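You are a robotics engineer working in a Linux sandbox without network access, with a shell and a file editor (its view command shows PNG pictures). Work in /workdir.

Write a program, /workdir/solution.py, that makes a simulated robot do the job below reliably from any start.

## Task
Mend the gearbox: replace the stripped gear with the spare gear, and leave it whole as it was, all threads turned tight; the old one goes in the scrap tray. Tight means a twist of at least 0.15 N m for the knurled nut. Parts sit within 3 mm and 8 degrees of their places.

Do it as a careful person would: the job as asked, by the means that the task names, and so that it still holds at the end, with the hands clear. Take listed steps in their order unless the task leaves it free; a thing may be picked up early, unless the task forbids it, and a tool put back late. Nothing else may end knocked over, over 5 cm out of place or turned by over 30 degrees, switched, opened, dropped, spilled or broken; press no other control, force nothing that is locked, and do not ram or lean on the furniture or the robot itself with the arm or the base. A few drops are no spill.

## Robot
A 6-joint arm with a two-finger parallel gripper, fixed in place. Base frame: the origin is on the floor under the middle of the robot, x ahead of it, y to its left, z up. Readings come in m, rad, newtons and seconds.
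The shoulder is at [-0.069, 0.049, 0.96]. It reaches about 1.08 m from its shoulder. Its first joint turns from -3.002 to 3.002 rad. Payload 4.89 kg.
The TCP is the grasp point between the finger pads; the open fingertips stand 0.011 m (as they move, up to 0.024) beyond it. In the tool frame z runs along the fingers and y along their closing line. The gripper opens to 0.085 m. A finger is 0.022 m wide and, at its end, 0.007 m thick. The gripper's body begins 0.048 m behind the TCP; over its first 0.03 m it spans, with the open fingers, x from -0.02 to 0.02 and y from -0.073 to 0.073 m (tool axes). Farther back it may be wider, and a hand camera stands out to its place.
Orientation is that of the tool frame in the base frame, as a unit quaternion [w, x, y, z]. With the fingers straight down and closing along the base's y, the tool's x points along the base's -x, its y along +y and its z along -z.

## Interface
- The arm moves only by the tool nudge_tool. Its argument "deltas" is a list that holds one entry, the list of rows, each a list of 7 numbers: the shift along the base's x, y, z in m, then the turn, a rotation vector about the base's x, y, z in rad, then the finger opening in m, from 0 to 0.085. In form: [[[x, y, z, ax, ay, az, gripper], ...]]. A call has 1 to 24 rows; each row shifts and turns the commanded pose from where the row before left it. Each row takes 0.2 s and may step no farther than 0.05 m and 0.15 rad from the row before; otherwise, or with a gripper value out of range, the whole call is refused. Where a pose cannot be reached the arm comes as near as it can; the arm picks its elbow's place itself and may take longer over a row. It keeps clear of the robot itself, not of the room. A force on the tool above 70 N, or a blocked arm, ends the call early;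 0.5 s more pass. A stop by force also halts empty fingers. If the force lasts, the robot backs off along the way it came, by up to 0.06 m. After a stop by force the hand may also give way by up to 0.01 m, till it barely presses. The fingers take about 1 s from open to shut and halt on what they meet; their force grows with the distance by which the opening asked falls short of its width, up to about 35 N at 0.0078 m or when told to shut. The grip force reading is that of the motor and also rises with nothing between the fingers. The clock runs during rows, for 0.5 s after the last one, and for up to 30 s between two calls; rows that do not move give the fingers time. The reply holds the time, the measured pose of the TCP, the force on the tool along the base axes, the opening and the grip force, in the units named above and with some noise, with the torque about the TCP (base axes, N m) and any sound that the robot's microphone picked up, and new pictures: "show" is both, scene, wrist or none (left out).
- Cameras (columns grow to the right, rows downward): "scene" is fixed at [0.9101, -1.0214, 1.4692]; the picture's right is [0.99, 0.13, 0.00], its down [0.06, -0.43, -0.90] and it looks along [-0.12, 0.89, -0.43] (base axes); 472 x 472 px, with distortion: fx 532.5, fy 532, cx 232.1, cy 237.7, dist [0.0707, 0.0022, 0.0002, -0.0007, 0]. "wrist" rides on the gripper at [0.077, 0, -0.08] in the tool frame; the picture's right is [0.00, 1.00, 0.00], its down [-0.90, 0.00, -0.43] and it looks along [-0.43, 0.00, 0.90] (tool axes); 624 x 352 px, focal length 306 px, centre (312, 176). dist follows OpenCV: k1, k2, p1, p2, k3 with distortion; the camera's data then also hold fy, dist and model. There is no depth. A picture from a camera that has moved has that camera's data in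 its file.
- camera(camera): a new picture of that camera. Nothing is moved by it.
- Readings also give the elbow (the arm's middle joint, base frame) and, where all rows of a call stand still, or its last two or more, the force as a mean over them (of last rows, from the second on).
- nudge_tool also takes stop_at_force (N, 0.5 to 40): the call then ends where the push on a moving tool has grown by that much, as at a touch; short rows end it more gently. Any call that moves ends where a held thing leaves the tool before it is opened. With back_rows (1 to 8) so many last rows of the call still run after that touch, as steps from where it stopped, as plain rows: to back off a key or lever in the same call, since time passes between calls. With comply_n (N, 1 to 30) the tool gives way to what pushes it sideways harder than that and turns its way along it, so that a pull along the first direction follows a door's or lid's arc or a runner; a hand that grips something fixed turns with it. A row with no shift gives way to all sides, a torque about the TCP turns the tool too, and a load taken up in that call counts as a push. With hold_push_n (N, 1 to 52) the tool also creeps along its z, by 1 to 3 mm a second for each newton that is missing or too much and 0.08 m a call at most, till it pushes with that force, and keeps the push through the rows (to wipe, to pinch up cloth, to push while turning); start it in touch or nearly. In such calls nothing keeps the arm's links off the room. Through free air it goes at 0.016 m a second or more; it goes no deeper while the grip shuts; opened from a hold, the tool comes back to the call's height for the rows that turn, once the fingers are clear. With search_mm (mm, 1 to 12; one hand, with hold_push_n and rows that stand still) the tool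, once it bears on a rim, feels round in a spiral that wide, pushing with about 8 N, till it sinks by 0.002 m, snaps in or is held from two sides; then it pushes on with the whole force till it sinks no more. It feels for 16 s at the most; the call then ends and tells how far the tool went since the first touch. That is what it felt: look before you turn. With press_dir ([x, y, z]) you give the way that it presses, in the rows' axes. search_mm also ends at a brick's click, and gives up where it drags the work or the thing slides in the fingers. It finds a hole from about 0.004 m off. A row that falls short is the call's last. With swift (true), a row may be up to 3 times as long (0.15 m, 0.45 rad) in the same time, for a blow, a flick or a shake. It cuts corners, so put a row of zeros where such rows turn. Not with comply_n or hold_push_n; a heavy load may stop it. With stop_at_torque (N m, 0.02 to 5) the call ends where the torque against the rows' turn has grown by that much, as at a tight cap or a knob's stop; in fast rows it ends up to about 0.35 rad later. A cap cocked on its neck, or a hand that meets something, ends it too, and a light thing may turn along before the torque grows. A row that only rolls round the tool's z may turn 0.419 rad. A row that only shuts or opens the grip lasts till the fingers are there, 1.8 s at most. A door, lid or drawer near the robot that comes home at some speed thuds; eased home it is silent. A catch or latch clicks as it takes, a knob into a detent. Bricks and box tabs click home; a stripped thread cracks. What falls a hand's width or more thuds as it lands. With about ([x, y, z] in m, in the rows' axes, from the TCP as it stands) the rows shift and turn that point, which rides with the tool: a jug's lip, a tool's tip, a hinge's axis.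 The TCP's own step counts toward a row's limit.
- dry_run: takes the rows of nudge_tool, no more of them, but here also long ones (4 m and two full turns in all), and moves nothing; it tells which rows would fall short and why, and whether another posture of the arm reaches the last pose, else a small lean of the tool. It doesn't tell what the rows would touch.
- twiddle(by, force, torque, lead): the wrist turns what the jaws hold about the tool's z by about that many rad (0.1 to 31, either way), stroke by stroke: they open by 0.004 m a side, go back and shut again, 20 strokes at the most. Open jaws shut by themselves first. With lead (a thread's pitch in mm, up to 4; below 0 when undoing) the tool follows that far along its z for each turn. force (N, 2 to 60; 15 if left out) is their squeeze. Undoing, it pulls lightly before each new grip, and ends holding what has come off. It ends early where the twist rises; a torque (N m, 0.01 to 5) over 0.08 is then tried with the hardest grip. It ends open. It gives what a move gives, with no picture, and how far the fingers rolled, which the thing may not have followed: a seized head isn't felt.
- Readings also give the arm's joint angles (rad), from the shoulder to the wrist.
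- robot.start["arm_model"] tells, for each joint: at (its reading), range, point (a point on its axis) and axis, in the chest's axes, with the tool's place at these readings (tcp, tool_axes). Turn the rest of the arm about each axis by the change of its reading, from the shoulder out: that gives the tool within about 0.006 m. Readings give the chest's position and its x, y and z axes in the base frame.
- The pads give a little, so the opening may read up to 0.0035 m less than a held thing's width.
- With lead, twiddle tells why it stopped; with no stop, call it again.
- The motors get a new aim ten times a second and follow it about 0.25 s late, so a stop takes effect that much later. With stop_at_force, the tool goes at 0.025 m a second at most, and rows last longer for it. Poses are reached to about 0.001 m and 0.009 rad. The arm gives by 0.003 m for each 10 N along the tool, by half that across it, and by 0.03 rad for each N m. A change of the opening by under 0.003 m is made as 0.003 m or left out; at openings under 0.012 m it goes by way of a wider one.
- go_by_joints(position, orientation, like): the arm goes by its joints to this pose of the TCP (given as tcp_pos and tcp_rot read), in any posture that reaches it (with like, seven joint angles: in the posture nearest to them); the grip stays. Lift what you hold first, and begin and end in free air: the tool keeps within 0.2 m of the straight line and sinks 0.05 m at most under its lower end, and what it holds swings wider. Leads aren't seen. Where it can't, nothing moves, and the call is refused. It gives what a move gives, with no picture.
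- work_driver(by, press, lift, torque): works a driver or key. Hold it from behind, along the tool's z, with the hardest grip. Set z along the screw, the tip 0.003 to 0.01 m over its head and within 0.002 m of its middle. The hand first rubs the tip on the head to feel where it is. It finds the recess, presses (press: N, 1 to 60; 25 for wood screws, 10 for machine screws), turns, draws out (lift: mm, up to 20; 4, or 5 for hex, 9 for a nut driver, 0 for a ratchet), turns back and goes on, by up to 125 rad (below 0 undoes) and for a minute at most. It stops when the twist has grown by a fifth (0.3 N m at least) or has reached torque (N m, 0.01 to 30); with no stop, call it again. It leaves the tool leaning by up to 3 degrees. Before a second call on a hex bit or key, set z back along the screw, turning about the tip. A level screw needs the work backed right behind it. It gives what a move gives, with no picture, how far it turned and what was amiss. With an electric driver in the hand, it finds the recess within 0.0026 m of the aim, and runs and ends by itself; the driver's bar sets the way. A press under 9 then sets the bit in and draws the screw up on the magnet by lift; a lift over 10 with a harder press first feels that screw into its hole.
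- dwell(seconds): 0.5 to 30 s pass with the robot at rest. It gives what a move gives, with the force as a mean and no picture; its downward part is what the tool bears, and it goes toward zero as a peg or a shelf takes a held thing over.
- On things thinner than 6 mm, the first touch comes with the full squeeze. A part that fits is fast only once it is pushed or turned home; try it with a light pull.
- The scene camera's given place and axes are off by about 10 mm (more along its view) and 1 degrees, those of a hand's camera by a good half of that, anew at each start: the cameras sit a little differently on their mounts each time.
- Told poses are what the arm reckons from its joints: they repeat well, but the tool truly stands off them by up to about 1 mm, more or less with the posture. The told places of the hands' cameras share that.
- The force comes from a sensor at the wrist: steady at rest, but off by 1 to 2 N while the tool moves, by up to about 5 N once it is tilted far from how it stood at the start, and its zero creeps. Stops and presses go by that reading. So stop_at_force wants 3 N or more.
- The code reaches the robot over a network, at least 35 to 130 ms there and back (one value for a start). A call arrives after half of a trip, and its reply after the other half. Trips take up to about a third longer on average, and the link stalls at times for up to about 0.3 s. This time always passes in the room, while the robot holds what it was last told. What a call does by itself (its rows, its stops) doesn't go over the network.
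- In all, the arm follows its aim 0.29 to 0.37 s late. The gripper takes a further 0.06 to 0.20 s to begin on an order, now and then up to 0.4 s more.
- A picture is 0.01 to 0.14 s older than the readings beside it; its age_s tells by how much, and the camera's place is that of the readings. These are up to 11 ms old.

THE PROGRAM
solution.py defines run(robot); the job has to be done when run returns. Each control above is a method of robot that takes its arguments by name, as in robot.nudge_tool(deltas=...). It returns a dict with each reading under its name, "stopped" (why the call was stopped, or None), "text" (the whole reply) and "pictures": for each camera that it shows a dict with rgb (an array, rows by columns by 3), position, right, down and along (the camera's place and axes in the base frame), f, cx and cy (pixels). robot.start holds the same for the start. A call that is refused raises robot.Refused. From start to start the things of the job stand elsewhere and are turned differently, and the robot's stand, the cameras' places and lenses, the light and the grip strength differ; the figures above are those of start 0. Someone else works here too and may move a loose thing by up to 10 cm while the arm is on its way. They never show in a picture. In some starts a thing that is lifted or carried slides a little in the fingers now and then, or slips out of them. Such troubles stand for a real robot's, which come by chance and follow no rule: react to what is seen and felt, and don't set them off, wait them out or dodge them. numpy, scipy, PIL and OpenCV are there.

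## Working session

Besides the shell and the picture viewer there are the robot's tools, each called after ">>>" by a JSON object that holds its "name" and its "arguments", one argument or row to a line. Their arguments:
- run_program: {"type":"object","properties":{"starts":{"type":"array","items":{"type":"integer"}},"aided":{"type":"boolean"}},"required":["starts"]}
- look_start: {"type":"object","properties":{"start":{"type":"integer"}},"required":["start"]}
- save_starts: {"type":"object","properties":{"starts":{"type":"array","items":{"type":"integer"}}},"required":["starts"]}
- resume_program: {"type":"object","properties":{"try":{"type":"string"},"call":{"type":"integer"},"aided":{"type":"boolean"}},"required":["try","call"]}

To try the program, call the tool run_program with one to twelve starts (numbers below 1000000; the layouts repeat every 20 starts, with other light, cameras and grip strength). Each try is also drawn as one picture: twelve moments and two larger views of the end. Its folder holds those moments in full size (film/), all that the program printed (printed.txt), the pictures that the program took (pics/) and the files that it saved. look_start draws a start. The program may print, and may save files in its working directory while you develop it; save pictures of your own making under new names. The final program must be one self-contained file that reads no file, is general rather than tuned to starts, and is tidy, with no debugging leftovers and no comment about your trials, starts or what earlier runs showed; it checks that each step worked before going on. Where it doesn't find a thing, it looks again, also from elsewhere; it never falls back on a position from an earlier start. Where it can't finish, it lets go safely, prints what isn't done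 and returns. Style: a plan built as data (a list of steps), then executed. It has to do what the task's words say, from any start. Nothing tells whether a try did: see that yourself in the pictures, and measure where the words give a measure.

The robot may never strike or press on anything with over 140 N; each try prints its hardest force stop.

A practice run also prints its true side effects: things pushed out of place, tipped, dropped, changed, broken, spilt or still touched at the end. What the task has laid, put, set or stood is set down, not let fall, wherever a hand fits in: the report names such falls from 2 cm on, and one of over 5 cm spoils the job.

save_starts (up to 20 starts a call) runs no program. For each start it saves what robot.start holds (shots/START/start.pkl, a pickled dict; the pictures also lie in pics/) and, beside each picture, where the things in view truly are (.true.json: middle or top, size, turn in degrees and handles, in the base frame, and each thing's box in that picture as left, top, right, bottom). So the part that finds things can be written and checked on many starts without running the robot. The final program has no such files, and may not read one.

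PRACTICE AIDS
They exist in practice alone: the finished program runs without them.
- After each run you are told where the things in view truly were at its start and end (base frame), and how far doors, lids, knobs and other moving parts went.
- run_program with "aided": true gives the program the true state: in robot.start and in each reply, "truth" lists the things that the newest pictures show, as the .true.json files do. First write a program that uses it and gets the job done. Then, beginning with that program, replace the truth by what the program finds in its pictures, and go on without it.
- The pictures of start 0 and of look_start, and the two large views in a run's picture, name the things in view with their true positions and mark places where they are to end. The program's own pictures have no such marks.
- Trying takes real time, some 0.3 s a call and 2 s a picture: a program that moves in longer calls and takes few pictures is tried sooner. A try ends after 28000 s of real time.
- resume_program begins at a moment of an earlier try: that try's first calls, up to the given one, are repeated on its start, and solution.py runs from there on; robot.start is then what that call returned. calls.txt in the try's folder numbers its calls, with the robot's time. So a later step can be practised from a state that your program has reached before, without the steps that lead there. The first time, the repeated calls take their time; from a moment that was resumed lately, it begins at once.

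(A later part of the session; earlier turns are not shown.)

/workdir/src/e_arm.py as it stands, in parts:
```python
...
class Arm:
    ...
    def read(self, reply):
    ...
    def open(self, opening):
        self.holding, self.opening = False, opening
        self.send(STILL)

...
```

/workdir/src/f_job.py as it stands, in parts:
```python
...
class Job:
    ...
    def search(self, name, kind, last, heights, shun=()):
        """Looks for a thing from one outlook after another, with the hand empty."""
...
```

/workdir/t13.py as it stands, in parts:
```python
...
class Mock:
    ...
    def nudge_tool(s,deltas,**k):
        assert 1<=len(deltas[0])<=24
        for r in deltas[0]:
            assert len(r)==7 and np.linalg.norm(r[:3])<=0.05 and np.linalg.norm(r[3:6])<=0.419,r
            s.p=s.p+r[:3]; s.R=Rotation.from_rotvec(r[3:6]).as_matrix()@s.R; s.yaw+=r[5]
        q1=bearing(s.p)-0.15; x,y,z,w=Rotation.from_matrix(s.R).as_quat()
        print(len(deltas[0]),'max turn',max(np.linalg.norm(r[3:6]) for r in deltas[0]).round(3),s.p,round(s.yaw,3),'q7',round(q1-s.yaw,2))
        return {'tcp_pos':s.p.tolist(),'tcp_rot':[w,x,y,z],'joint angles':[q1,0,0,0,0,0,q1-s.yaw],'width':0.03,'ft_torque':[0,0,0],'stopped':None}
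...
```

View /workdir/runs/006_start0/pics/067_wrist.png

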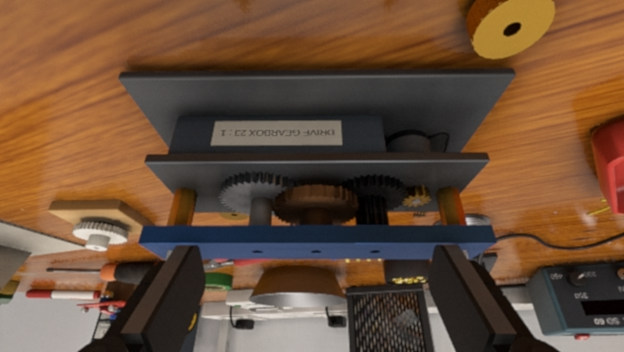

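View /workdir/start0/pics/000_scene.png

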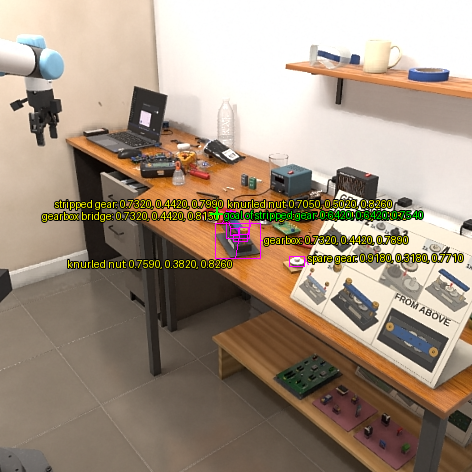

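View /workdir/runs/003_start0/pics/014_wrist.png

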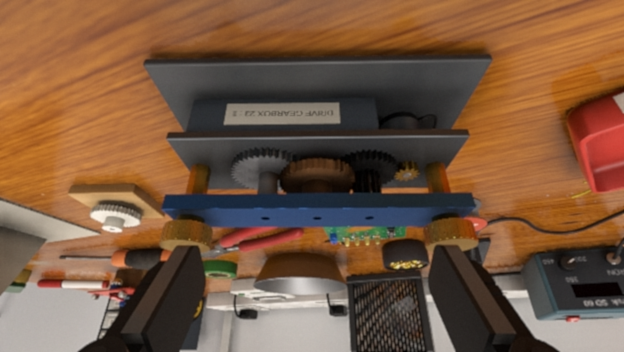

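View /workdir/runs/008_start28/pics/015_wrist.png

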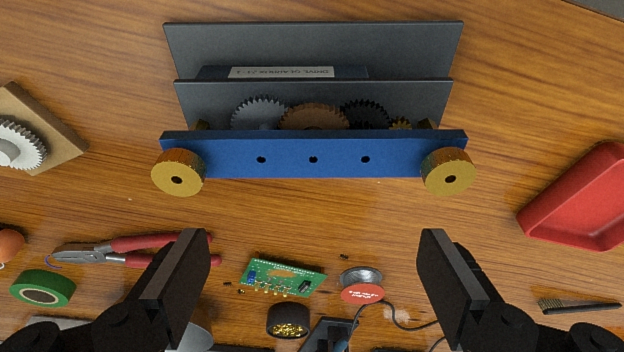

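```bash
cd /workdir && cat src/d_pictures.py; ls runs | tail -15; ls shots | head -50
```

```text
# ------------------------------------------------------------------------- pictures

MOUNT_LOOSE = np.array([0.006] * 3 + [0.01] * 3)  # how far the hand's camera may sit from its told place


def grain_of(rgb):
    """For each pixel a complex number: how plain an edge is there, and twice its direction."""
    slope = (cv2.Scharr(rgb, -1, 1, 0) + 1j * cv2.Scharr(rgb, -1, 0, 1)) / 32
    doubled = (slope ** 2).mean(2) / ((np.abs(slope) ** 2).mean(2) + 25)
    return ndimage.gaussian_filter(doubled, 0.8)


class View:
    """A picture with its camera."""

    def __init__(self, picture, mount, gain):
        self.rgb = np.asarray(picture['rgb'], np.float32) * np.float32(gain)
        axes = np.column_stack([picture['right'], picture['down'], picture['along']])
        self.told = Pose(np.array(picture['position'], float), Rotation.from_matrix(axes).as_matrix())
        self.focus = np.array([picture['f'], picture.get('fy', picture['f'])])
        self.centre = np.array([picture['cx'], picture['cy']]) - 0.5
        self.size = np.array(self.rgb.shape[1::-1])
        self.depths, self.trust, self.tints = np.full(self.rgb.shape[:2], np.inf), np.ones(self.rgb.shape[:2]), {}
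        self.set_mount(mount)

    def set_mount(self, mount):
        """mount is the camera's offset from its told place."""
        self.camera = self.told.changed(mount)

    def project(self, points):
        local = (points - self.camera.p) @ self.camera.R
        return local[..., :2] / np.maximum(local[..., 2:], 1e-4) * self.focus + self.centre

    def rays(self):
        """For each pixel, the way in which it looks."""
        pixels = np.indices(self.size).T
        return np.dstack([(pixels - self.centre) / self.focus, np.ones(self.depths.shape)]) @ self.camera.R.T

    def screen(self, pose, shape):
        """Notes a thing that hides what lies behind it."""
        depths = shape.entry(pose.inverse()(self.camera.p), self.rays().reshape(-1, 3) @ pose.R, 0.001)
        self.depths = np.minimum(self.depths, depths.reshape(self.depths.shape))

    def in_sight(self, points):
        pixels, depths = self.project(points), (points - self.camera.p) @ self.camera.R[:, 2]
        return ((pixels >= 3) & (pixels <= self.size - 4)).all(-1) & (depths < self.sample(self.depths, points))

    def sample(self, layer, points):
        """What a layer of the picture's size holds where these points show."""
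        pixels = np.clip(np.rint(self.project(points)), 0, self.size - 1).astype(int)
        return layer[pixels[..., 1], pixels[..., 0]]

    def tinted(self, tint):
        if tint not in self.tints:
            self.tints[tint] = tint(*cv2.split(cv2.GaussianBlur(self.rgb, (0, 0), 0.8)))
        return self.tints[tint]

    @cached_property
    def grain(self):
        return grain_of(self.rgb)

    @cached_property
    def soft_grain(self):
        """The grain without fine things, such as a gear's teeth."""
        return grain_of(cv2.GaussianBlur(self.rgb, (0, 0), 1.6))

    def outline(self, shape, pose):
        """A thing's edge points in sight, their pixels, and the way out across them."""
        points = shape.outline(pose.inverse()(self.camera.p))
        points = points[self.in_sight(pose(points['at']))]
        pixels = self.project(pose(points['at']))
        way_out = np.where(points['bore'][:, None], 0, points['face']) + points['side']
        along, out = (self.project(pose(points['at'] + 1e-4 * way)) - pixels for way in (points['along'], way_out))
        across = along[:, ::-1] * [1, -1] / np.maximum(np.linalg.norm(along, axis=1, keepdims=True), 1e-9)
        return points, pixels, across * np.sign((across * out).sum(1, keepdims=True))


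def ranked(entries):
    """Pairs of a score and a pose, the highest score first."""
    return sorted(entries, key=lambda entry: -entry[0])


def grid(reach, cell):
    """Level shifts, a cell apart, that fill a square."""
    steps = np.arange(-math.ceil(reach / cell), math.ceil(reach / cell) + 1) * cell
    return np.stack(np.meshgrid(steps, steps, [0.0]), -1)[:, :, 0]


def likeness(view, kind, pose, shifts):
    """How well the picture's edges run along the thing's, for each of some small shifts of the pose."""
    points, _, across = view.outline(kind.shape, pose)
    weights = points['weight'] * (across @ [1, -1j]) ** 2
    return (view.sample(view.grain, pose(points['at']) + shifts[:, None]) @ weights).real / (np.abs(weights).sum() + 20)


def tint_share(view, kind, pose, shifts):
    """The share of a thing's marks in sight that show its tint, for each shift of the pose."""
    marks = pose(kind.marks) + shifts[:, None]
    seen = view.in_sight(marks)
    return (view.sample(view.tinted(kind.tint), marks) & seen).sum(1) / np.maximum(seen.sum(1), 2)


def resemblance(view, kind, pose, shifts):
    """As likeness, but fair to any way up: it sums up the edges, and adds how well the tint fills the silhouette."""
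    points, _, across = view.outline(kind.shape, pose)
    places, eye = pose(points['at']) + shifts[:, None], pose.inverse()(view.camera.p)
    grain = np.where(points['weight'] < 1, view.sample(view.soft_grain, places), view.sample(view.grain, places))
    edges = (grain * (across @ [1, -1j]) ** 2).real - 0.1

    out = np.cross(points['at'] - eye, points['along'])
    out *= (np.sign((out * (points['face'] + points['side'])).sum(1)) / np.linalg.norm(out, axis=1))[:, None]
    out *= 0.11 * kind.shape.solids[0].half[1]
    rim = np.isinf(kind.shape.entry(eye, points['at'] + out - eye, 0))
    inner, outer = (view.sample(view.tinted(kind.tint), places + way * out @ pose.R.T) for way in (-1, 1))

    evidence = edges / 100 + (rim & inner & ~outer) / (rim.sum() + 10)
    filled = np.clip(2 * tint_share(view, kind, pose, shifts) - 0.4, 0, 1)
    return filled * (view.sample(view.trust, places) * evidence).sum(1)


def scan(view, kind, guess, reach, sweep, shun=(), judge=likeness):
    """The poses, up to reach and sweep from the guess, at which the picture is most like the thing."""
    cell = 1.6 * np.linalg.norm(guess.p - view.camera.p) / view.focus[0]
    shifts = grid(reach, cell).reshape(-1, 3)
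    for place in shun:
        shifts = shifts[np.linalg.norm((guess.p + shifts - place)[:, :2], axis=1) > 0.018]
    if sweep > 0.2:
        blurred = cv2.blur(np.float32(view.tinted(kind.tint)), (9, 9))
        shifts = shifts[view.sample(blurred, guess(np.mean(kind.marks, 0)) + shifts) > 0.15]
        shifts = shifts[view.in_sight(guess(around(*np.max(kind.marks, 0)[::2])) + shifts[:, None]).all(1)]
        shifts = shifts[view.sample(view.tinted(wooden), guess(around(0.1, 0)) + shifts[:, None]).sum(1) >= 2]
    found = []
    for angle in np.linspace(-sweep, sweep, 2 * math.ceil(sweep * kind.shape.solids[0].half[0] / cell) + 1):
        pose = Pose(guess.p, turn(angle) @ guess.R)
        likely = shifts[tint_share(view, kind, pose, shifts) > 0.45]
        tiles = np.rint(likely / 0.04) @ [1, 1000, 0]
        for tile in np.unique(tiles):
            near = likely[tiles == tile]
            scores = judge(view, kind, pose.moved(near.mean(0)), near - near.mean(0))
            found.append((scores.max(), pose.moved(near[scores.argmax()])))
    best = []
    for _, pose in ranked(found):
        if len(best) < 3 and all(apart(pose.p, other.p) > 0.01 for other in best):
            best.append(pose)
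    return best


def trace(view, shape, pose, span):
    """Looks for each edge point within span pixels of where the pose puts it, and tells how plain it is."""
    points, pixels, across = view.outline(shape, pose)
    if not len(points):
        return points, pixels, across, np.zeros(0)
    steps = np.arange(-span - 0.75, span + 0.76, 0.25)
    lines = np.float32(pixels[:, None] + steps[None, :, None] * across[:, None])
    rgb = cv2.remap(view.rgb, lines, None, cv2.INTER_CUBIC, borderMode=cv2.BORDER_REPLICATE)
    change, steps = rgb[:, 4:] - rgb[:, :-4], steps[2:-2]
    rise = np.where(points['colour'].any(1, keepdims=True), (change * points['colour'][:, None]).sum(2),
                    np.linalg.norm(change, axis=2) / 1.7)
    peak = (rise[:, 1:-1] >= rise[:, :-2]) & (rise[:, 1:-1] >= rise[:, 2:])
    merit = np.where(peak, rise[:, 1:-1], 0) * np.exp(-0.5 * (steps[1:-1] / span) ** 2)
    best, rows = merit.argmax(1) + 1, np.arange(len(pixels))
    before, top, after = (rise[rows, best + i] for i in (-1, 0, 1))
    offset = steps[best] + 0.125 * (after - before) / np.maximum(2 * top - before - after, 1e-6)
    good = (merit.max(1) > 0) & (top > 4)
    return points, pixels + np.where(good, offset, 0)[:, None] * across, across, np.clip(top / 15, 0, 1) * good


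def fit(views, shape, guess, loose, mount=None):
    """Moves the guess until the shape lies on the pictures' edges.

    loose tells how far it may be off along and about its own axes. If the camera's mount is
    given, that is bettered too, in place. Gives the pose and the share of edges that agree.
    """
    loose = np.array(loose if mount is None else [*loose, *MOUNT_LOOSE], float)
    free, change = loose > 0, np.zeros(len(loose))

    def misses(x):
        change[free] = x
        pose, parts = guess.changed(change), []
        for view, (points, pixels, across, _) in zip(views, found):
            if mount is not None:
                view.set_mount(mount + change[6:])
            parts.append(((view.project(pose(points['at'])) - pixels) * across).sum(1))
        return np.concatenate(parts)

    for span in (3, 2, 1.5):
        found = [trace(view, shape, guess.changed(change), span) for view in views]
        weight, plain = np.hstack([(points['weight'], plain) for points, _, _, plain in found])
        best = least_squares(lambda x: np.concatenate([misses(x) * weight * plain, 0.5 * x / loose[free]]),
                             change[free], x_scale=loose[free], loss='cauchy', f_scale=span / 4, max_nfev=10)
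        agrees = (np.abs(misses(best.x)) < 0.9) & (plain > 0.3)
    if mount is not None:
        mount += change[6:]
    return guess.changed(change), weight[agrees].sum() / max(weight.sum(), 50)


def play(kind, height=0.0):
    """How far a thing that lies level may be off a scanned pose, as fit takes it."""
    return [0.003, 0.003, height, 0, 0, 0.03 * bool(kind.period)]


def rate(view, kind, pose, share):
    """How well a fitted pose matches a picture, in its edges and its colour."""
    still = np.zeros((1, 3))
    return share * likeness(view, kind, pose, still)[0] * min(1.3 * tint_share(view, kind, pose, still)[0], 1)


def locate(view, kind, guesses, reach, sweep=0.05, height=0.0, shun=()):
    """The thing's pose near one of the guesses and away from the places to shun, if it shows there."""
    best, found = kind.sure, None
    for guess in guesses:
        for rough in scan(view, kind, guess, reach, min(sweep, kind.period / 2), shun):
            pose, share = fit([view], kind.shape, rough, play(kind, height))
            match = rate(view, kind, pose, share)
            if match > best and abs(pose.p[2] - guess.p[2]) < 0.001 + 7 * height:
                best, found = match, pose
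    return found


def triangulate(views, kind, poses):
    """The pose of a thing that each of two pictures has shown at a guessed height."""
    top = kind.shape.mouths[0] * UP
    rays = [pose(top) - view.camera.p for view, pose in zip(views, poses)]
    base = views[1].camera.p - views[0].camera.p
    lengths = np.linalg.lstsq(np.column_stack([rays[0], -rays[1]]), base, rcond=None)[0]
    return fit(views, kind.shape, poses[1].moved((lengths[1] - 1) * rays[1]), play(kind, 0.003))


def tumbled(kind, middle):
    """Poses of a round part, each way up that it may rest and at several heights over the middle."""
    for tilt in np.radians([0, 18, 46, 90, 140, 162, 180]):
        for yaw in np.linspace(0, 2 * PI, int(24 * math.sin(tilt)) + 1, endpoint=False):
            for height in (0.011, 0.045, 0.075):
                yield Pose(middle + height * UP, turn(yaw, tilt)) @ level(-kind.shape.solids[0].middle)


def stretched(views, kind, middle):
    """Poses of a long part along the largest spaces that show its tint in the pictures."""
    places = middle + grid(0.15, 0.004)[:, :, None] + np.outer(np.arange(-0.03, 0.15, 0.004), UP)
    seen = np.array([view.in_sight(places) for view in views])
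    tinted = np.array([view.sample(view.tinted(kind.tint), places) for view in views])
    labels, _ = ndimage.label((tinted | ~seen).all(0) & (seen.sum(0) >= 2))
    sizes = np.bincount(labels.ravel())
    for cloud in [places[labels == label] for label in np.argsort(-sizes) if label and sizes[label] > 10][:2]:
        along = np.linalg.eigh(np.cov(cloud.T))[1][:, -1]
        for roll in np.radians([-68, -45, -22, 0, 22, 45, 68, 90]):
            attitude = turn(bearing(along), -math.asin(along[2]), roll)
            yield Pose(cloud.mean(0), attitude) @ level(-kind.shape.solids[0].middle)


def discover(views, kind, middle, bench_map):
    """Likely poses, each after its score, of a part that lies any way up near a point on the bench."""
    def lying(pose):
        return replace(kind, tint=kind.aslant) if kind.aslant and math.sin(pose.tilt) > 0.45 else kind

    def best_shifted(pose, shifts):
        hovers = pose(kind.shape.corners)[:, 2].min() + shifts[:, 2] - middle[2]
        hovers = np.where(bench_map.at(open_bench, pose(core) + shifts), hovers, np.minimum(hovers, 0.004))
        scores = np.mean([resemblance(view, lying(pose), pose, shifts) for view in views], 0)
        scores -= 50 * np.maximum(np.abs(hovers) - 0.0015, 0)
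        return scores.max(), pose.moved(shifts[scores.argmax()])

    core, open_bench, found = kind.shape.solids[0].middle, bench_map.distances(~bench_map.bare) > 0.012, []
    for guess in stretched(views, kind, middle) if kind.period else tumbled(kind, middle):
        for pose in scan(views[0], lying(guess), guess, 0.03 if kind.period else 0.08, 0, judge=resemblance):
            found.append(best_shifted(pose, np.outer(np.linspace(-0.1, 0.1, 41), pose(core) - views[0].camera.p)))
    cube = 0.001 * np.array(list(product(range(-2, 3), repeat=3)))
    nudges = 0.0024 * np.vstack([0 * UP, np.eye(3), -np.eye(3)]) / kind.shape.solids[0].half[[1, 0, 0]]
    for count, step in ((20, 1), (15, 1), (10, 1), (10, 0.5), (5, 0.5), (3, 0.25)):
        found = [ranked(best_shifted(pose.changed([*core, *nudge]) @ level(-core), step * cube)
                        for nudge in step * nudges)[0] for _, pose in ranked(found)[:count]]
    return found


def hull_mask(corners, size):
    """A mask of that size, set within the corners' convex hull."""
    hull = cv2.convexHull(np.int32(np.clip(np.rint(corners), -9999, 9999)))
    return cv2.fillConvexPoly(np.zeros(size, np.uint8), hull, 1) > 0


class BenchMap:
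    """Where the pictures have shown the bench to be bare, and from that how much room there is over it."""
    CELL, LEVEL, HIGH = 0.003, 0.002, 0.15
    CLUTTER = 0.035  # the height allowed for things that are not known

    def __init__(self, middle):
        self.places = middle + grid(0.42, self.CELL)
        self.size = self.places.shape[:2]
        self.bare, self.pale = np.zeros((2, *self.size), bool)
        self.blocks = []  # the pose and shape of low things that may look like the bench

    def cells(self, points):
        return np.rint((points - self.places[0, 0]) / [self.CELL, self.CELL, self.LEVEL]).astype(int)

    def at(self, layer, points):
        """What a layer of the map's size holds under these points."""
        cells = np.clip(self.cells(points), 0, self.size[0] - 1)
        return layer[cells[..., 1], cells[..., 0]]

    def distances(self, mask):
        """How far each place is from the mask."""
        return self.CELL * cv2.distanceTransform(np.uint8(~mask), cv2.DIST_L2, 5)

    def note(self, view, things):
        """Takes in a picture, but for what the known things, each a (pose, shape), hide in it."""
        hidden = np.any([hull_mask(view.project(pose(solid.corners['at'])), view.size[::-1])
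                         for pose, shape in things + self.blocks for solid in shape.solids], 0)
        seen = view.in_sight(self.places) & ~view.sample(ndimage.binary_dilation(hidden, iterations=3), self.places)
        wood, light, glare = (view.sample(view.tinted(tint), self.places) for tint in (wooden, white, glaring))
        self.bare[seen & ~glare] = wood[seen & ~glare]
        self.pale[seen] = light[seen]

    def relief(self, things):
        """The level of the known things' tops, and where other things lie."""
        tops = np.full(self.size, -np.inf)
        for pose, shape in things + self.blocks:
            for solid in shape.solids:
                corners = self.cells(pose(solid.corners['at']))
                covered = hull_mask(corners[:, :2], self.size)
                tops[covered] = np.maximum(tops[covered], corners[:, 2].max())
        return tops, cv2.medianBlur(np.uint8(~self.bare & (self.distances(tops > -np.inf) > 0.008)), 5)

    def discount(self, view, things):
        """Keeps what lay on the bench before from passing for something new in a picture."""
        for thing in things + self.blocks:
            view.screen(*thing)
        rays, old = view.rays(), self.distances(self.relief(things)[1] > 0) < 0.008
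        drop = self.places[0, 0, 2] + 0.004 - view.camera.p[2]
        view.trust[self.at(old, view.camera.p + rays * drop / np.minimum(rays[..., 2:], -0.01))] = 0.4
        view.trust[ndimage.morphological_gradient(np.uint8(np.isfinite(view.depths)), 7) > 0] = 0.4

    def room(self, things):
        """Gives a function that tells how far clouds of points keep clear of everything, sideways.

        Wide pale things, such as a stand with a leaflet, may be tall.
        """
        tops, strange = self.relief(things)
        tall = cv2.morphologyEx(strange & self.pale, cv2.MORPH_OPEN, np.ones((8, 8)))
        for mask, berth, height in ((strange, 0.01, self.CLUTTER), (tall, 0.015, self.HIGH)):
            near = self.distances(mask > 0) < berth
            tops[near] = np.maximum(tops[near], height / self.LEVEL)
        gaps = np.array([self.distances(tops > level) - self.distances(tops <= level)
                         for level in range(round(self.HIGH / self.LEVEL))]).T

        def clearance(clouds):
            cells = np.clip(self.cells(clouds), 0, np.array(gaps.shape) - 1)
            return gaps[cells[..., 0], cells[..., 1], cells[..., 2]].min(-1)

        return clearance
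022_start90
022_start93
022_start99
023_start100
023_start101
023_start102
023_start103
023_start104
023_start105
023_start106
023_start107
023_start108
023_start109
023_start110
023_start111
0
1
10
11
12
13
14
15
16
17
18
19
2
3
4
5
6
7
8
9
```

```bash
cd /workdir && python - <<'E'
from PIL import Image
import glob
fs=[f'shots/{i}/pics/000_scene.png' for i in range(20)]
import os
print([os.path.exists(f) for f in fs][:3], os.listdir('shots/0'), os.listdir('shots/0/pics'))
ims=[Image.open(f).convert('RGB') for f in fs if os.path.exists(f)]
W=Image.new('RGB',(472*4,472*3))
for k,im in enumerate(ims[:12]): W.paste(im,(472*(k%4),472*(k//4)))
W.save('tmp/scenes12.png')
E
```

```text
[True, True, True] ['start.pkl', 'pics'] ['000_wrist.true.json', '000_scene.png', '000_wrist.json', '000_scene.json', '000_scene.true.json', '000_wrist.png']
```

View /workdir/tmp/scenes12.png

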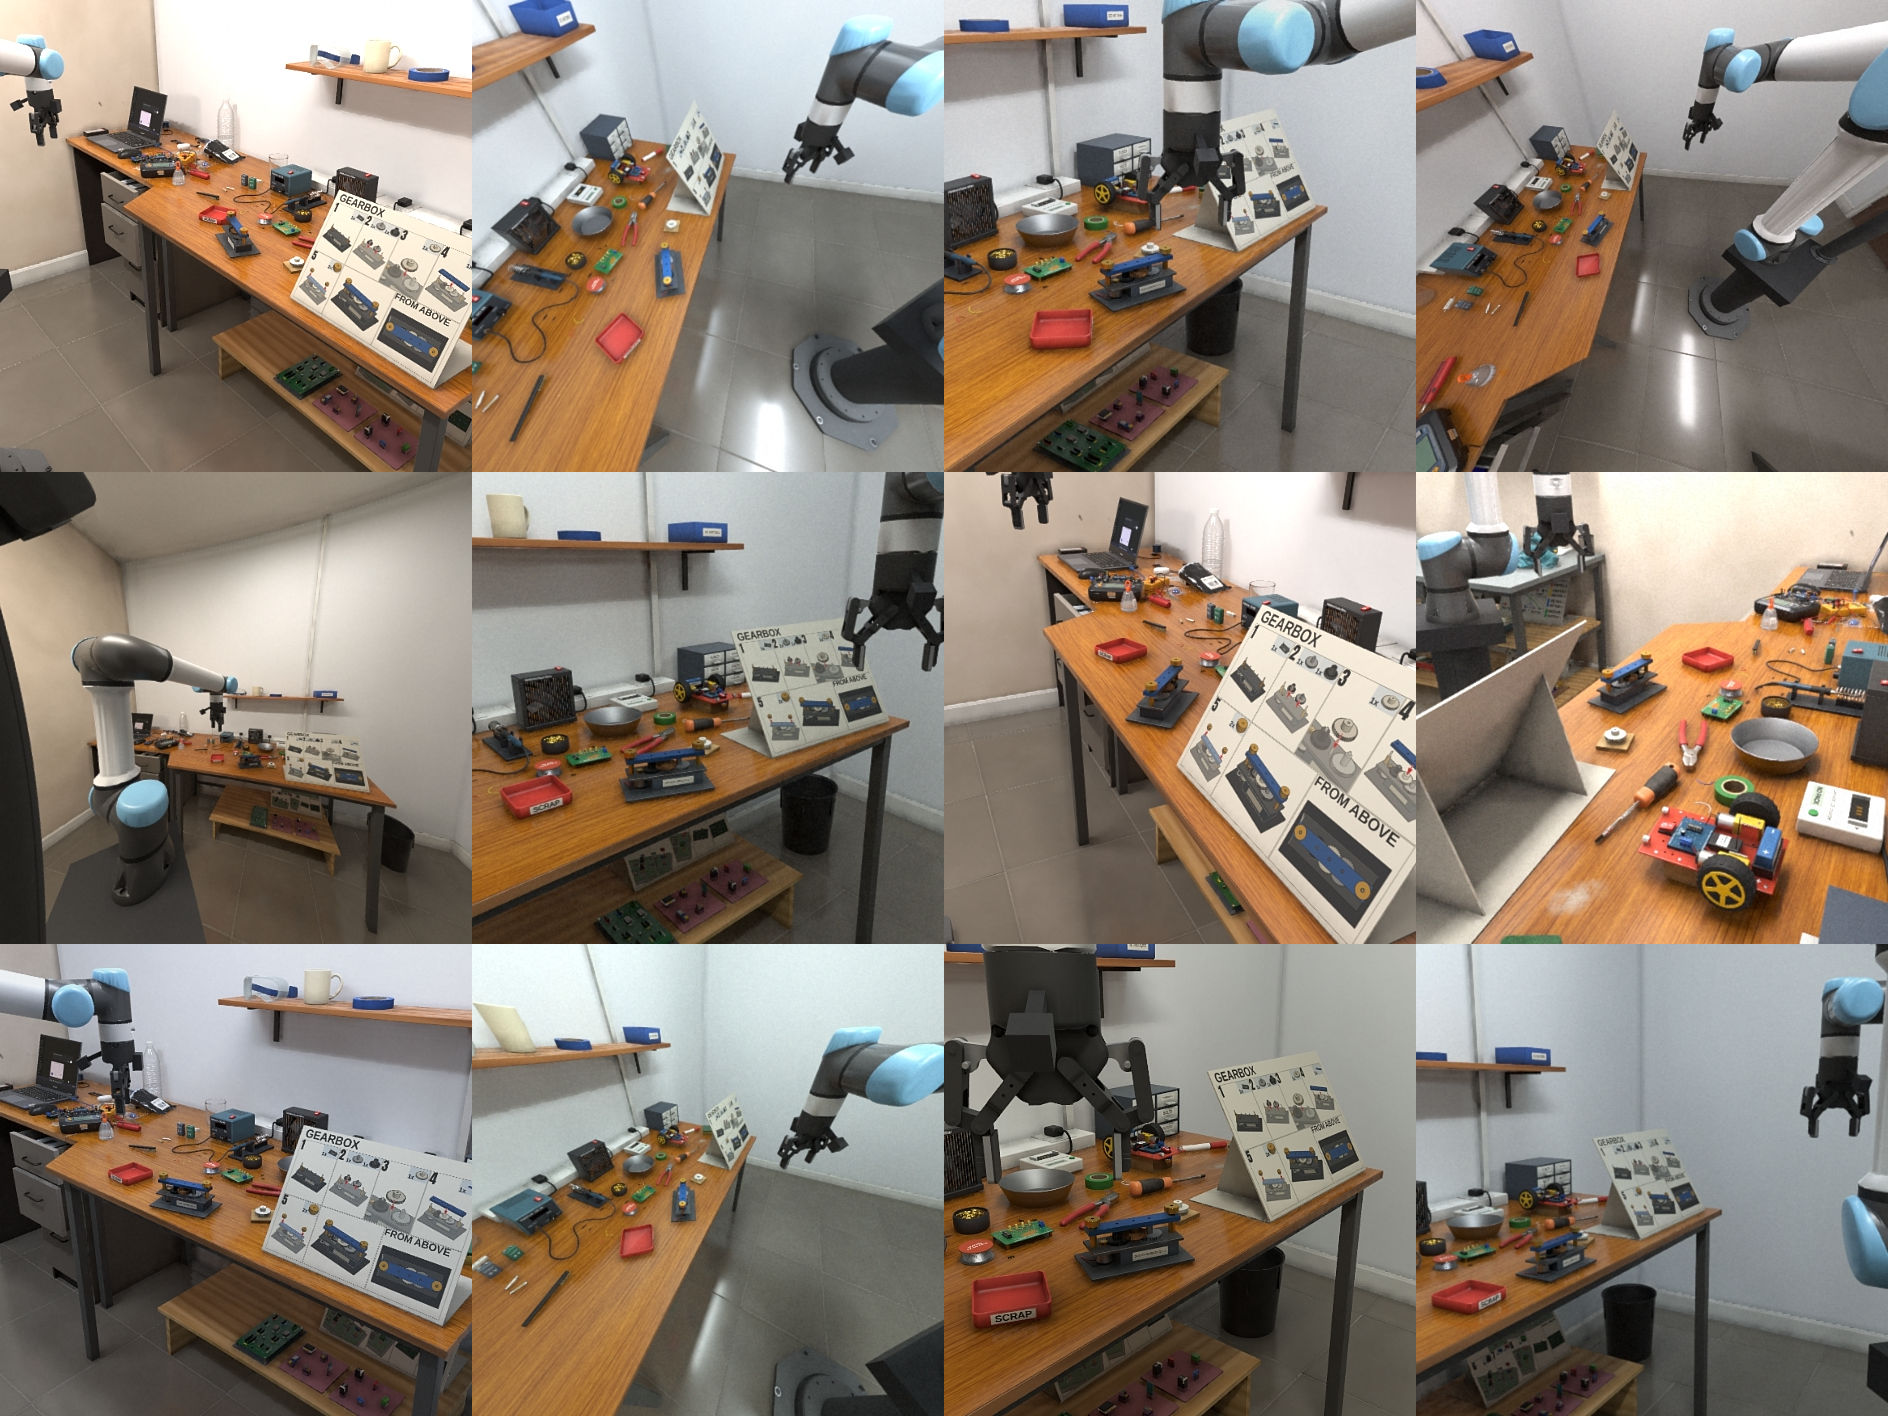

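```bash
cd /workdir && cat devhooks.py | head -80; cat ev.sh; cat ds.sh; ls runs/023_start100; grep -n -i "tight\|twist" runs/023_start100/printed.txt | head -40
```

```text
# ---- development hooks (not part of the final program)
import pickle as _pk, time as _tm, traceback as _tb, sys as _sys
_LOG=[]; _F=open('dev.txt','w'); _S={'t':0,'job':None,'truth':None}
def _w(*a): print(f"[{_S['t']:.1f}]",*a,file=_F,flush=True)
def _r(v,k=1000,n=1): return (np.asarray(v,float)*k).round(n).tolist()
def _callers():
    f=_sys._getframe(2); out=[]
    while f and f.f_code.co_name!='carry_out':
        if not f.f_code.co_name.startswith(('_','<')) and f.f_code.co_name not in('send','read'): out.append(f.f_code.co_name)
        f=f.f_back
    return '<'.join(out[:4])
_read0=Arm.read
def _read(self,reply):
    _S['t']=reply['time_s']; _S['reply']=reply
    if reply.get('truth'): _S['truth']=reply['truth']
    _w('   ',_callers(),_r(reply['tcp_pos']),'q7',reply['joint angles'][6],'w',reply['width'],'gf',reply['grip_force'],'F',reply['force'],'Tz',reply['ft_torque'][2],str(reply.get('stopped') or '')[:70])
    return _read0(self,reply)
Arm.read=_read
_look0=Job.look
def _look(self):
    _S['job']=self
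    before=self.grip if self.held else None
    try: return _look0(self)
    finally: _note(self,before)
def _note(self,before):
    r=_S['reply']
    if 'wrist' not in (r.get('pictures') or {}): return
    _LOG.append(dict(tag=_callers(),t=_S['t'],pic=r['pictures']['wrist'],truth=r.get('truth'),pos=r['tcp_pos'],rot=r['tcp_rot'],width=r['width'],mount=self.mount.copy(),gain=self.gain,bench=self.bench,
        gearbox=self.gearbox and (self.gearbox.p,self.gearbox.R),held=self.held and self.held.name,grip=before and (before.p,before.R),fitted=[t.name for t in self.things.values() if t.fitted],
        poses={t.name:(t.pose.p,t.pose.R) for t in self.things.values() if t.pose}))
    _w('LOOK',len(_LOG)-1,_callers(),'' if before is None else f'grip {_r(before.p)} -> {_r(self.grip.p)} yaw {self.grip.yaw:.3f} tilt {self.grip.tilt:.3f}')
    for o in r.get('truth') or []:
        key=(o['name'],tuple(o.get('centre',o.get('top'))),o.get('yaw'),o.get('tilt'))
        if key not in _S.setdefault('seen',set()):
            _S['seen'].add(key); _w('      TRUE',*key, ('in hand '+str(_r(self.arm.hand.inverse()(key[1])))) if apart(key[1],self.arm.hand.p)<0.03 and abs(key[1][2]-self.arm.hand.p[2])<0.05 else '')
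Job.look=_look
_rate0=rate
def rate(view,kind,pose,share):
    m=_rate0(view,kind,pose,share); _S.setdefault('rates',[]).append(f'{m:.2f}({share:.2f})'); return m
_locate0=locate
def locate(view,kind,guesses,reach,*a,**k):
    _S['rates']=[]; t=_tm.process_time(); p=_locate0(view,kind,guesses,reach,*a,**k)
    _w('  locate',kind.tint.__name__,len(kind.shape.solids),f'reach {reach:.3f}',*_S['rates'],'->',p and (_r(p.p),round(math.degrees(p.yaw),2),'off',_r(p.p-guesses[0].p),'tilt',round(p.tilt,2)),f'{_tm.process_time()-t:.1f}s'); return p
_tri0=triangulate
def triangulate(*a):
    p,s=_tri0(*a); _w('  triangulate',_r(p.p),round(s,2)); return p,s
_cal0=Job.calibrate
def _cal(self):
    try: return _cal0(self)
    finally: _w('MOUNT',_r(self.mount),'gearbox',_r(self.gearbox.p),math.degrees(self.gearbox.yaw))
Job.calibrate=_cal
_carry0=carry_out
def carry_out(job,words,*a):
    _w('STEP',words); ok=_carry0(job,words,*a); _S.setdefault('times',[]).append(round(_S['t'])); return ok
_init0=Setback.__init__
def _sinit(self,*a): _w('SETBACK',*a); Exception.__init__(self,*a)
Setback.__init__=_sinit
_run0=run
def run(robot):
    try: _run0(robot)
    except Exception: print(_tb.format_exc()[-900:]); _w(_tb.format_exc())
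    finally: _pk.dump(_LOG,open('log.pkl','wb')); print('times',_S.get('times'))
_disc0=discover
def discover(views,kind,middle,bm):
    t=_tm.process_time(); r=ranked(_disc0(views,kind,middle,bm)); p=r and r[0][1]
    _LOG[-1]['hunt']=dict(middle=middle,part=[t.name for t in _S['job'].things.values() if t.astray][0],found=p and (p.p,p.R))
    _w('  DISCOVER',_LOG[-1]['hunt']['part'],'at',_r(middle),' '.join(f'{s:.2f}@{math.degrees(q.tilt):.0f}' for s,q in r),'->',p and _r(p(kind.shape.corners.max(0)*UP/2)),f'{_tm.process_time()-t:.1f}s'); return r
_fit0=fit
def fit(views,*a,**k):
    p,s=_fit0(views,*a,**k)
    if _sys._getframe(1).f_code.co_name=='slide_on': _w('  jointfit',_r(p.p),round(s,2))
    return p,s
#!/bin/bash
# ev.sh run pattern before after
grep -B$3 -A$4 -m${5:-1} "$2" runs/$1/dev.txt | sed -E 's/ +/ /g; s/ gf [0-9.]+//; s/ Tz [-0-9.]+//' | cut -c1-190
#!/bin/bash
# ds.sh run : digest of drops and hunts
for d in "$@"; do echo == $d; grep -E "DROP|DISCOVER|SETBACK|STEP|Error|TRUE (knurled|gearbox bridge|spare gear|stripped)" runs/$d/dev.txt | awk '/DROP|SETBACK/{p=1} p' | grep -v "practice drop" | sed -E 's/ +/ /g' | cut -c1-150; done
calls.txt
dev.txt
film
film.png
log.pkl
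pics
printed.txt
solution.py
```

```bash
cd /workdir && python - <<'E'
import re,glob
for d in sorted(glob.glob('runs/023_*')):
    L=open(d+'/dev.txt').read().split('\n')
    seqs=[];cur=[]
    for l in L:
        if 'tighten' in l and 'Tz' in l:
            m=re.search(r'q7 (\S+) w (\S+) gf (\S+) .*Tz (\S+)',l); cur.append((float(m[1]),float(m[3]),float(m[4])))
        elif cur: seqs.append(cur);cur=[]
    for s in seqs: print(d[-3:], 'gf',s[-1][1], ' '.join(f'{t:.2f}' for q,g,t in s), '| dq',round(s[-1][0]-s[1][0],2))
E
grep -m3 -A12 "stroke<run_down" runs/023_start100/dev.txt | head -5; grep -B6 -m1 "tighten" runs/023_start100/dev.txt | cut -c1-220
```

```text
100 gf 32.6 -0.01 -0.02 0.12 0.14 0.17 0.20 | dq 0.23
100 gf 33.4 0.01 0.00 0.18 0.20 0.24 | dq 0.17
101 gf 43.4 -0.02 -0.02 0.19 | dq 0.05
101 gf 43.2 0.02 0.02 0.10 0.14 0.15 0.19 0.17 0.27 | dq 0.35
102 gf 35.1 0.01 0.00 0.08 0.11 0.13 0.20 0.23 | dq 0.3
102 gf 34.9 -0.01 0.02 0.07 0.09 0.10 0.12 0.18 0.21 | dq 0.35
103 gf 29.6 -0.03 -0.02 0.21 | dq 0.06
103 gf 30.0 0.00 0.01 0.05 0.05 0.07 0.12 0.11 0.15 0.18 0.24 | dq 0.47
104 gf 27.9 0.00 0.00 0.12 0.06 0.17 0.18 0.21 | dq 0.29
104 gf 27.7 -0.01 0.01 0.22 | dq 0.05
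105 gf 28.6 0.01 0.01 0.22 | dq 0.06
105 gf 29.3 0.00 -0.02 0.19 0.20 | dq 0.12
106 gf 34.9 0.03 0.00 0.27 | dq 0.05
106 gf 34.9 0.00 0.03 0.19 0.20 | dq 0.11
107 gf 33.4 -0.02 0.00 0.08 0.15 0.12 0.14 0.27 | dq 0.3
107 gf 34.3 -0.01 0.02 0.28 | dq 0.05
108 gf 43.6 0.00 0.01 0.10 0.17 0.18 0.19 0.22 | dq 0.29
108 gf 43.5 0.02 0.01 0.16 0.20 0.22 | dq 0.17
109 gf 43.0 0.01 0.02 0.36 | dq 0.05
109 gf 42.8 -0.01 0.01 0.23 | dq 0.06
110 gf 32.9 0.00 0.01 0.16 0.16 0.11 0.14 0.21 | dq 0.3
110 gf 32.6 0.02 0.03 0.14 0.10 0.10 0.08 0.18 0.19 0.20 0.29 | dq 0.47
111 gf 28.8 0.00 0.02 0.17 0.16 0.12 0.19 0.16 0.22 | dq 0.35
111 gf 28.7 -0.01 0.01 0.21 | dq 0.05
[440.5]     roll_by<stroke<run_down<screw_on [758.7, 379.5, 848.0] q7 -2.801 w 0.0337 gf 0.0 F [-0.2, 0.2, 0.0] Tz 0.0 
[441.5]     settle<stroke<run_down<screw_on [759.3, 379.3, 848.0] q7 -2.8 w 0.0337 gf 0.2 F [0.2, 0.3, -0.3] Tz 0.01 
[443.0]     open<shut<stroke<run_down [759.4, 379.6, 848.1] q7 -2.8 w 0.0231 gf 32.6 F [0.1, 1.1, 0.0] Tz -0.01 
[446.6]     roll_by<stroke<run_down<screw_on [759.4, 379.8, 847.4] q7 2.801 w 0.0228 gf 32.7 F [0.8, 2.9, 0.5] Tz 0.02 
[447.8]     open<stroke<run_down<screw_on [759.1, 379.0, 847.3] q7 2.805 w 0.0337 gf 0.0 F [0.0, 0.0, -0.2] Tz -0.01 
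[497.6]     open<stroke<run_down<screw_on [759.9, 379.9, 844.0] q7 2.803 w 0.0333 gf 0.1 F [-0.3, -0.3, 0.1] Tz 0.0 
[501.2]     roll_by<stroke<run_down<screw_on [760.0, 380.0, 844.3] q7 -2.8 w 0.0333 gf 0.1 F [-0.4, 0.2, 0.1] Tz 0.0 
[502.1]     settle<stroke<run_down<screw_on [759.8, 379.1, 844.4] q7 -2.801 w 0.0333 gf 0.1 F [-0.3, 0.2, -0.1] Tz 0.0 
[503.5]     open<shut<stroke<run_down [759.6, 379.6, 844.4] q7 -2.8 w 0.0231 gf 32.8 F [-0.2, 2.7, 0.7] Tz -0.01 
[506.7]     roll_by<stroke<run_down<screw_on [759.8, 378.8, 843.8] q7 1.716 w 0.0228 gf 33.0 F [0.8, 0.7, 0.8] Tz -0.11 stopped in row 13: the torque grew by the amount asked; the commanded 
[508.0]     open<stroke<run_down<screw_on [759.8, 378.8, 843.8] q7 1.693 w 0.0337 gf 0.1 F [0.0, 0.1, 0.2] Tz 0.0 
[510.2]     roll_by<tighten<screw_on [759.7, 378.8, 844.0] q7 -1.002 w 0.0337 gf 0.0 F [-0.4, -0.1, -0.3] Tz -0.01 
```

```bash
cd /workdir && tail -22 runs/023_start104/calls.txt | cut -c1-200; grep tighten runs/023_start104/dev.txt | tail -4 | cut -c1-200
cat > solution.py <<'E'
def run(robot):
    print(robot.start['joint angles'], robot.start['width'], robot.start['ft_torque'])
    for k in range(22):
        r = robot.nudge_tool(deltas=[[[0,0,0,0,0,-0.06,0.0]]])
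        s = [robot.nudge_tool(deltas=[[[0,0,0,0,0,0,0.0]]*n])['ft_torque'][2] for n in (1,1,3)]
        print(k, r['joint angles'][6], r['grip_force'], r['ft_torque'][2], s, r['stopped'], 'sound' in r['text'] and r['text'][-200:])
E
```

```text
388 616.5 s nudge_tool
389 617.6 s nudge_tool
390 621.1 s nudge_tool
391 622.4 s nudge_tool
392 625.6 s nudge_tool
393 626.7 s nudge_tool
394 628.8 s nudge_tool
395 630.1 s nudge_tool
396 631.0 s nudge_tool
397 632.3 s nudge_tool
398 632.4 s dry_run
399 632.4 s dry_run
400 633.7 s nudge_tool
401 633.8 s dry_run
402 634.9 s nudge_tool
403 635.8 s nudge_tool
404 637.4 s nudge_tool
405 637.5 s dry_run
406 638.4 s nudge_tool
407 638.4 s dry_run
408 640.5 s nudge_tool
409 641.4 s nudge_tool
[520.2]     roll_by<tighten<screw_on [788.0, 393.6, 845.2] q7 -0.707 w 0.0227 gf 27.9 F [3.5, -0.5, 0.1] Tz 0.21 
[628.8]     roll_by<tighten<screw_on [663.9, 439.3, 844.6] q7 -1.005 w 0.0339 gf 0.1 F [-0.1, 0.3, -0.1] Tz -0.01 
[630.1]     open<shut<tighten<screw_on [663.7, 439.0, 844.9] q7 -1.004 w 0.0227 gf 27.8 F [0.2, 0.0, -0.1] Tz 0.01 
[631.0]     roll_by<tighten<screw_on [663.7, 438.7, 844.9] q7 -0.951 w 0.0227 gf 27.7 F [0.1, -0.4, 0.5] Tz 0.22 
```

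>>> {"name": "resume_program", "arguments": {
  "try": "023_start104",
  "call": 396,
  "aided": true
}}

```text
start 104: the program ran to its end; ended at 721 s after 88 calls; force stops 0; side effects: gb nut0 is still touched; picture: runs/024_start104/film.png
truly, at the start (base frame, m): gearbox middle [0.725, 0.414, 0.789], turned -21.0 degrees; spare gear middle [0.847, 0.327, 0.771], turned -41.0 degrees; gearbox bridge middle [0.725, 0.414, 0.815], turned -21.0 degrees; knurled nut middle [0.664, 0.437, 0.826], turned -21.0 degrees; knurled nut middle [0.787, 0.39, 0.826], turned -21.0 degrees; scrap top [0.556, 0.606, 0.754], turned -27.0 degrees
truly, at the end (base frame, m): gearbox middle [0.727, 0.415, 0.789], turned -22.0 degrees; gearbox bridge middle [0.728, 0.415, 0.815], turned -21.0 degrees; knurled nut middle [0.666, 0.439, 0.827], turned 18.0 degrees; stripped gear middle [0.558, 0.608, 0.765], turned 48.0 degrees; scrap top [0.556, 0.606, 0.754], turned -27.0 degrees; pin header offcut middle [0.733, 0.577, 0.751], turned -65.0 degrees; lamp circuit board middle [0.81, 0.569, 0.761], turned -54.0 degrees; scrap tray middle [0.556, 0.606, 0.762], turned -27.0 degrees; solder reel middle [0.735, 0.629, 0.761], turned -45.0 degrees; pliers middle [0.913, 0.442, 0.758], turned -28.0 degrees; brass wool middle [0.863, 0.665, 0.772], slid to -0.0 (shut 0.0, open 0.012); brass tip cleaner middle [0.863, 0.665, 0.765], turned -45.0 degrees; soldering iron middle [0.858, 0.773, 0.786], turned 45.0 degrees; soldering iron cord middle [0.7, 0.798, 0.757]; steel parts dish middle [1.004, 0.566, 0.772], turned -45.0 degrees; soldering iron stand middle [0.87, 0.785, 0.775], turned -45.0 degrees
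truly, parts that move: brass wool slides from 0 (shut) to 12 (open) mm: -0 at the start, -0 to -0 on the way, -0 at the end
[0.449, 0.744, 0.0, 1.325, 2.079, 1.571, -0.951] 0.0227 [-0.05, 0.04, 0.22]
0 -0.892 27.5 0.29 [0.13, 0.05, 0.07] None False
1 -0.829 27.9 0.27 [0.12, 0.07, 0.09] None False
2 -0.771 27.7 0.32 [0.2, 0.07, 0.04] None False
3 -0.71 27.6 0.33 [0.1, 0.1, 0.09] None False
4 -0.651 27.8 0.29 [0.14, 0.12, 0.09] None False
5 -0.586 27.7 0.16 [0.05, 0.05, 0.09] None False
6 -0.531 28.1 0.24 [0.15, 0.14, 0.13] None False
7 -0.469 27.8 0.19 [0.12, 0.08, 0.1] None False
8 -0.407 28.7 0.18 [0.08, 0.12, 0.05] None False
9 -0.344 28.2 0.13 [0.08, 0.05, 0.09] None False
10 -0.288 27.9 0.12 [0.07, 0.09, 0.01] None False
11 -0.227 27.9 0.12 [0.09, 0.08, 0.05] None False
12 -0.169 27.5 0.2 [0.16, 0.16, 0.0] None False
13 -0.108 27.8 0.28 [0.18, 0.16, 0.11] None False
14 -0.049 27.9 0.29 [0.24, 0.19, 0.11] None False
15 0.01 28.1 0.28 [0.12, 0.21, 0.15] None False
16 0.075 27.9 0.21 [0.14, 0.06, 0.06] None False
17 0.136 27.4 0.21 [0.15, 0.14, 0.1] None False
18 0.192 27.7 0.12 [0.06, 0.1, -0.04] None False
19 0.255 27.8 0.15 [0.1, 0.1, 0.07] None False
20 0.319 27.2 0.09 [0.03, 0.05, 0.02] None False
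21 0.377 27.6 0.17 [0.11, 0.08, 0.05] None False
```

```bash
cd /workdir && grep "TRUE knurled\|TRUE gearbox " runs/023_start104/dev.txt | tail -6 | cut -c1-150; grep tighten runs/023_start110/dev.txt | head -8 | cut -c1-200; t=$(grep tighten runs/023_start110/dev.txt | sed -n 7p | sed -E 's/^\[([0-9.]+)\].*/\1/'); grep -n " $t s" runs/023_start110/calls.txt; grep -m4 "unscrew" runs/023_start110/dev.txt | cut -c1-200;  t=$(grep "unscrew" runs/023_start110/dev.txt | grep -m1 "shut" | sed -E 's/^\[([0-9.]+)\].*/\1/'); grep -n " $t s" runs/023_start110/calls.txt
cat > solution.py <<'E'
def run(robot):
    print(robot.start['joint angles'], robot.start['width'], robot.start['ft_torque'])
    def yaws(r): return [(o['name'][:9],o.get('yaw'),o.get('centre',o.get('top'))[2]) for o in r.get('truth') or [] if o['name'] in ('knurled nut','gearbox')]
    robot.nudge_tool(deltas=[[[0,0,0,0,0,0,0.034]]])
    r=robot.nudge_tool(deltas=[[[0,0,0,0,0,0,0.0]]],show='wrist'); print(yaws(r), r['ft_torque'])
    for k in range(16):
        r = robot.nudge_tool(deltas=[[[0,0,0,0,0,0.06,0.0]]],show='wrist')
        print(k, r['joint angles'][6], r['grip_force'], r['ft_torque'][2], yaws(r))
E
```

```text
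[541.6]       TRUE knurled nut (0.63, 0.49, 0.758) -33.0 0 in hand [0.6, -0.2, -19.3]
[548.2]       TRUE knurled nut (0.628, 0.453, 0.856) 58.0 0 in hand [0.3, -0.6, -20.2]
[550.5]       TRUE knurled nut (0.664, 0.439, 0.857) 59.0 0 in hand [0.2, -0.3, -20.1]
[635.8]       TRUE gearbox bridge (0.727, 0.416, 0.815) -21.0 0 
[635.8]       TRUE knurled nut (0.664, 0.439, 0.826) 35.0 0 in hand [0.2, 1.1, -47.4]
[635.8]       TRUE knurled nut (0.788, 0.392, 0.826) -135.0 0 
[664.0]     roll_by<tighten<screw_on [656.4, 461.3, 844.6] q7 -0.995 w 0.0333 gf 0.0 F [0.7, -0.1, -0.3] Tz 0.0 
[665.3]     open<shut<tighten<screw_on [656.4, 461.2, 844.7] q7 -0.997 w 0.0237 gf 32.8 F [1.2, -0.6, 0.3] Tz 0.01 
[666.2]     roll_by<tighten<screw_on [656.4, 461.2, 844.7] q7 -0.939 w 0.0237 gf 32.6 F [1.1, -0.3, 0.0] Tz 0.16 
[667.1]     roll_by<tighten<screw_on [656.4, 461.2, 844.5] q7 -0.878 w 0.023 gf 32.6 F [1.0, -0.2, -0.1] Tz 0.16 
[668.0]     roll_by<tighten<screw_on [656.5, 461.2, 844.4] q7 -0.817 w 0.023 gf 32.6 F [0.6, -0.4, -0.3] Tz 0.11 
[668.8]     roll_by<tighten<screw_on [656.5, 461.2, 844.4] q7 -0.759 w 0.0227 gf 31.9 F [0.6, -0.1, -0.1] Tz 0.14 
[669.7]     roll_by<tighten<screw_on [656.5, 461.2, 844.4] q7 -0.702 w 0.0227 gf 32.9 F [0.7, 0.0, -0.2] Tz 0.21 
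[777.3]     roll_by<tighten<screw_on [611.0, 585.3, 845.5] q7 -1.007 w 0.0339 gf 0.3 F [0.2, 0.1, -0.4] Tz 0.02 
401:401 669.7 s nudge_tool
[44.3] STEP unscrew the first nut
[58.4]     roll_by<stroke<unscrew<take_out [655.0, 459.8, 844.7] q7 2.803 w 0.0371 gf 0.0 F [0.4, -0.1, -0.2] Tz 0.0 
[59.7]     open<shut<stroke<unscrew [655.7, 459.5, 845.3] q7 2.8 w 0.0237 gf 32.7 F [2.0, -2.1, 0.2] Tz 0.01 
[63.2]     roll_by<stroke<unscrew<take_out [655.8, 459.3, 845.6] q7 -2.805 w 0.0237 gf 32.3 F [2.5, -3.0, -0.3] Tz -0.02 
51:51 59.7 s nudge_tool
```

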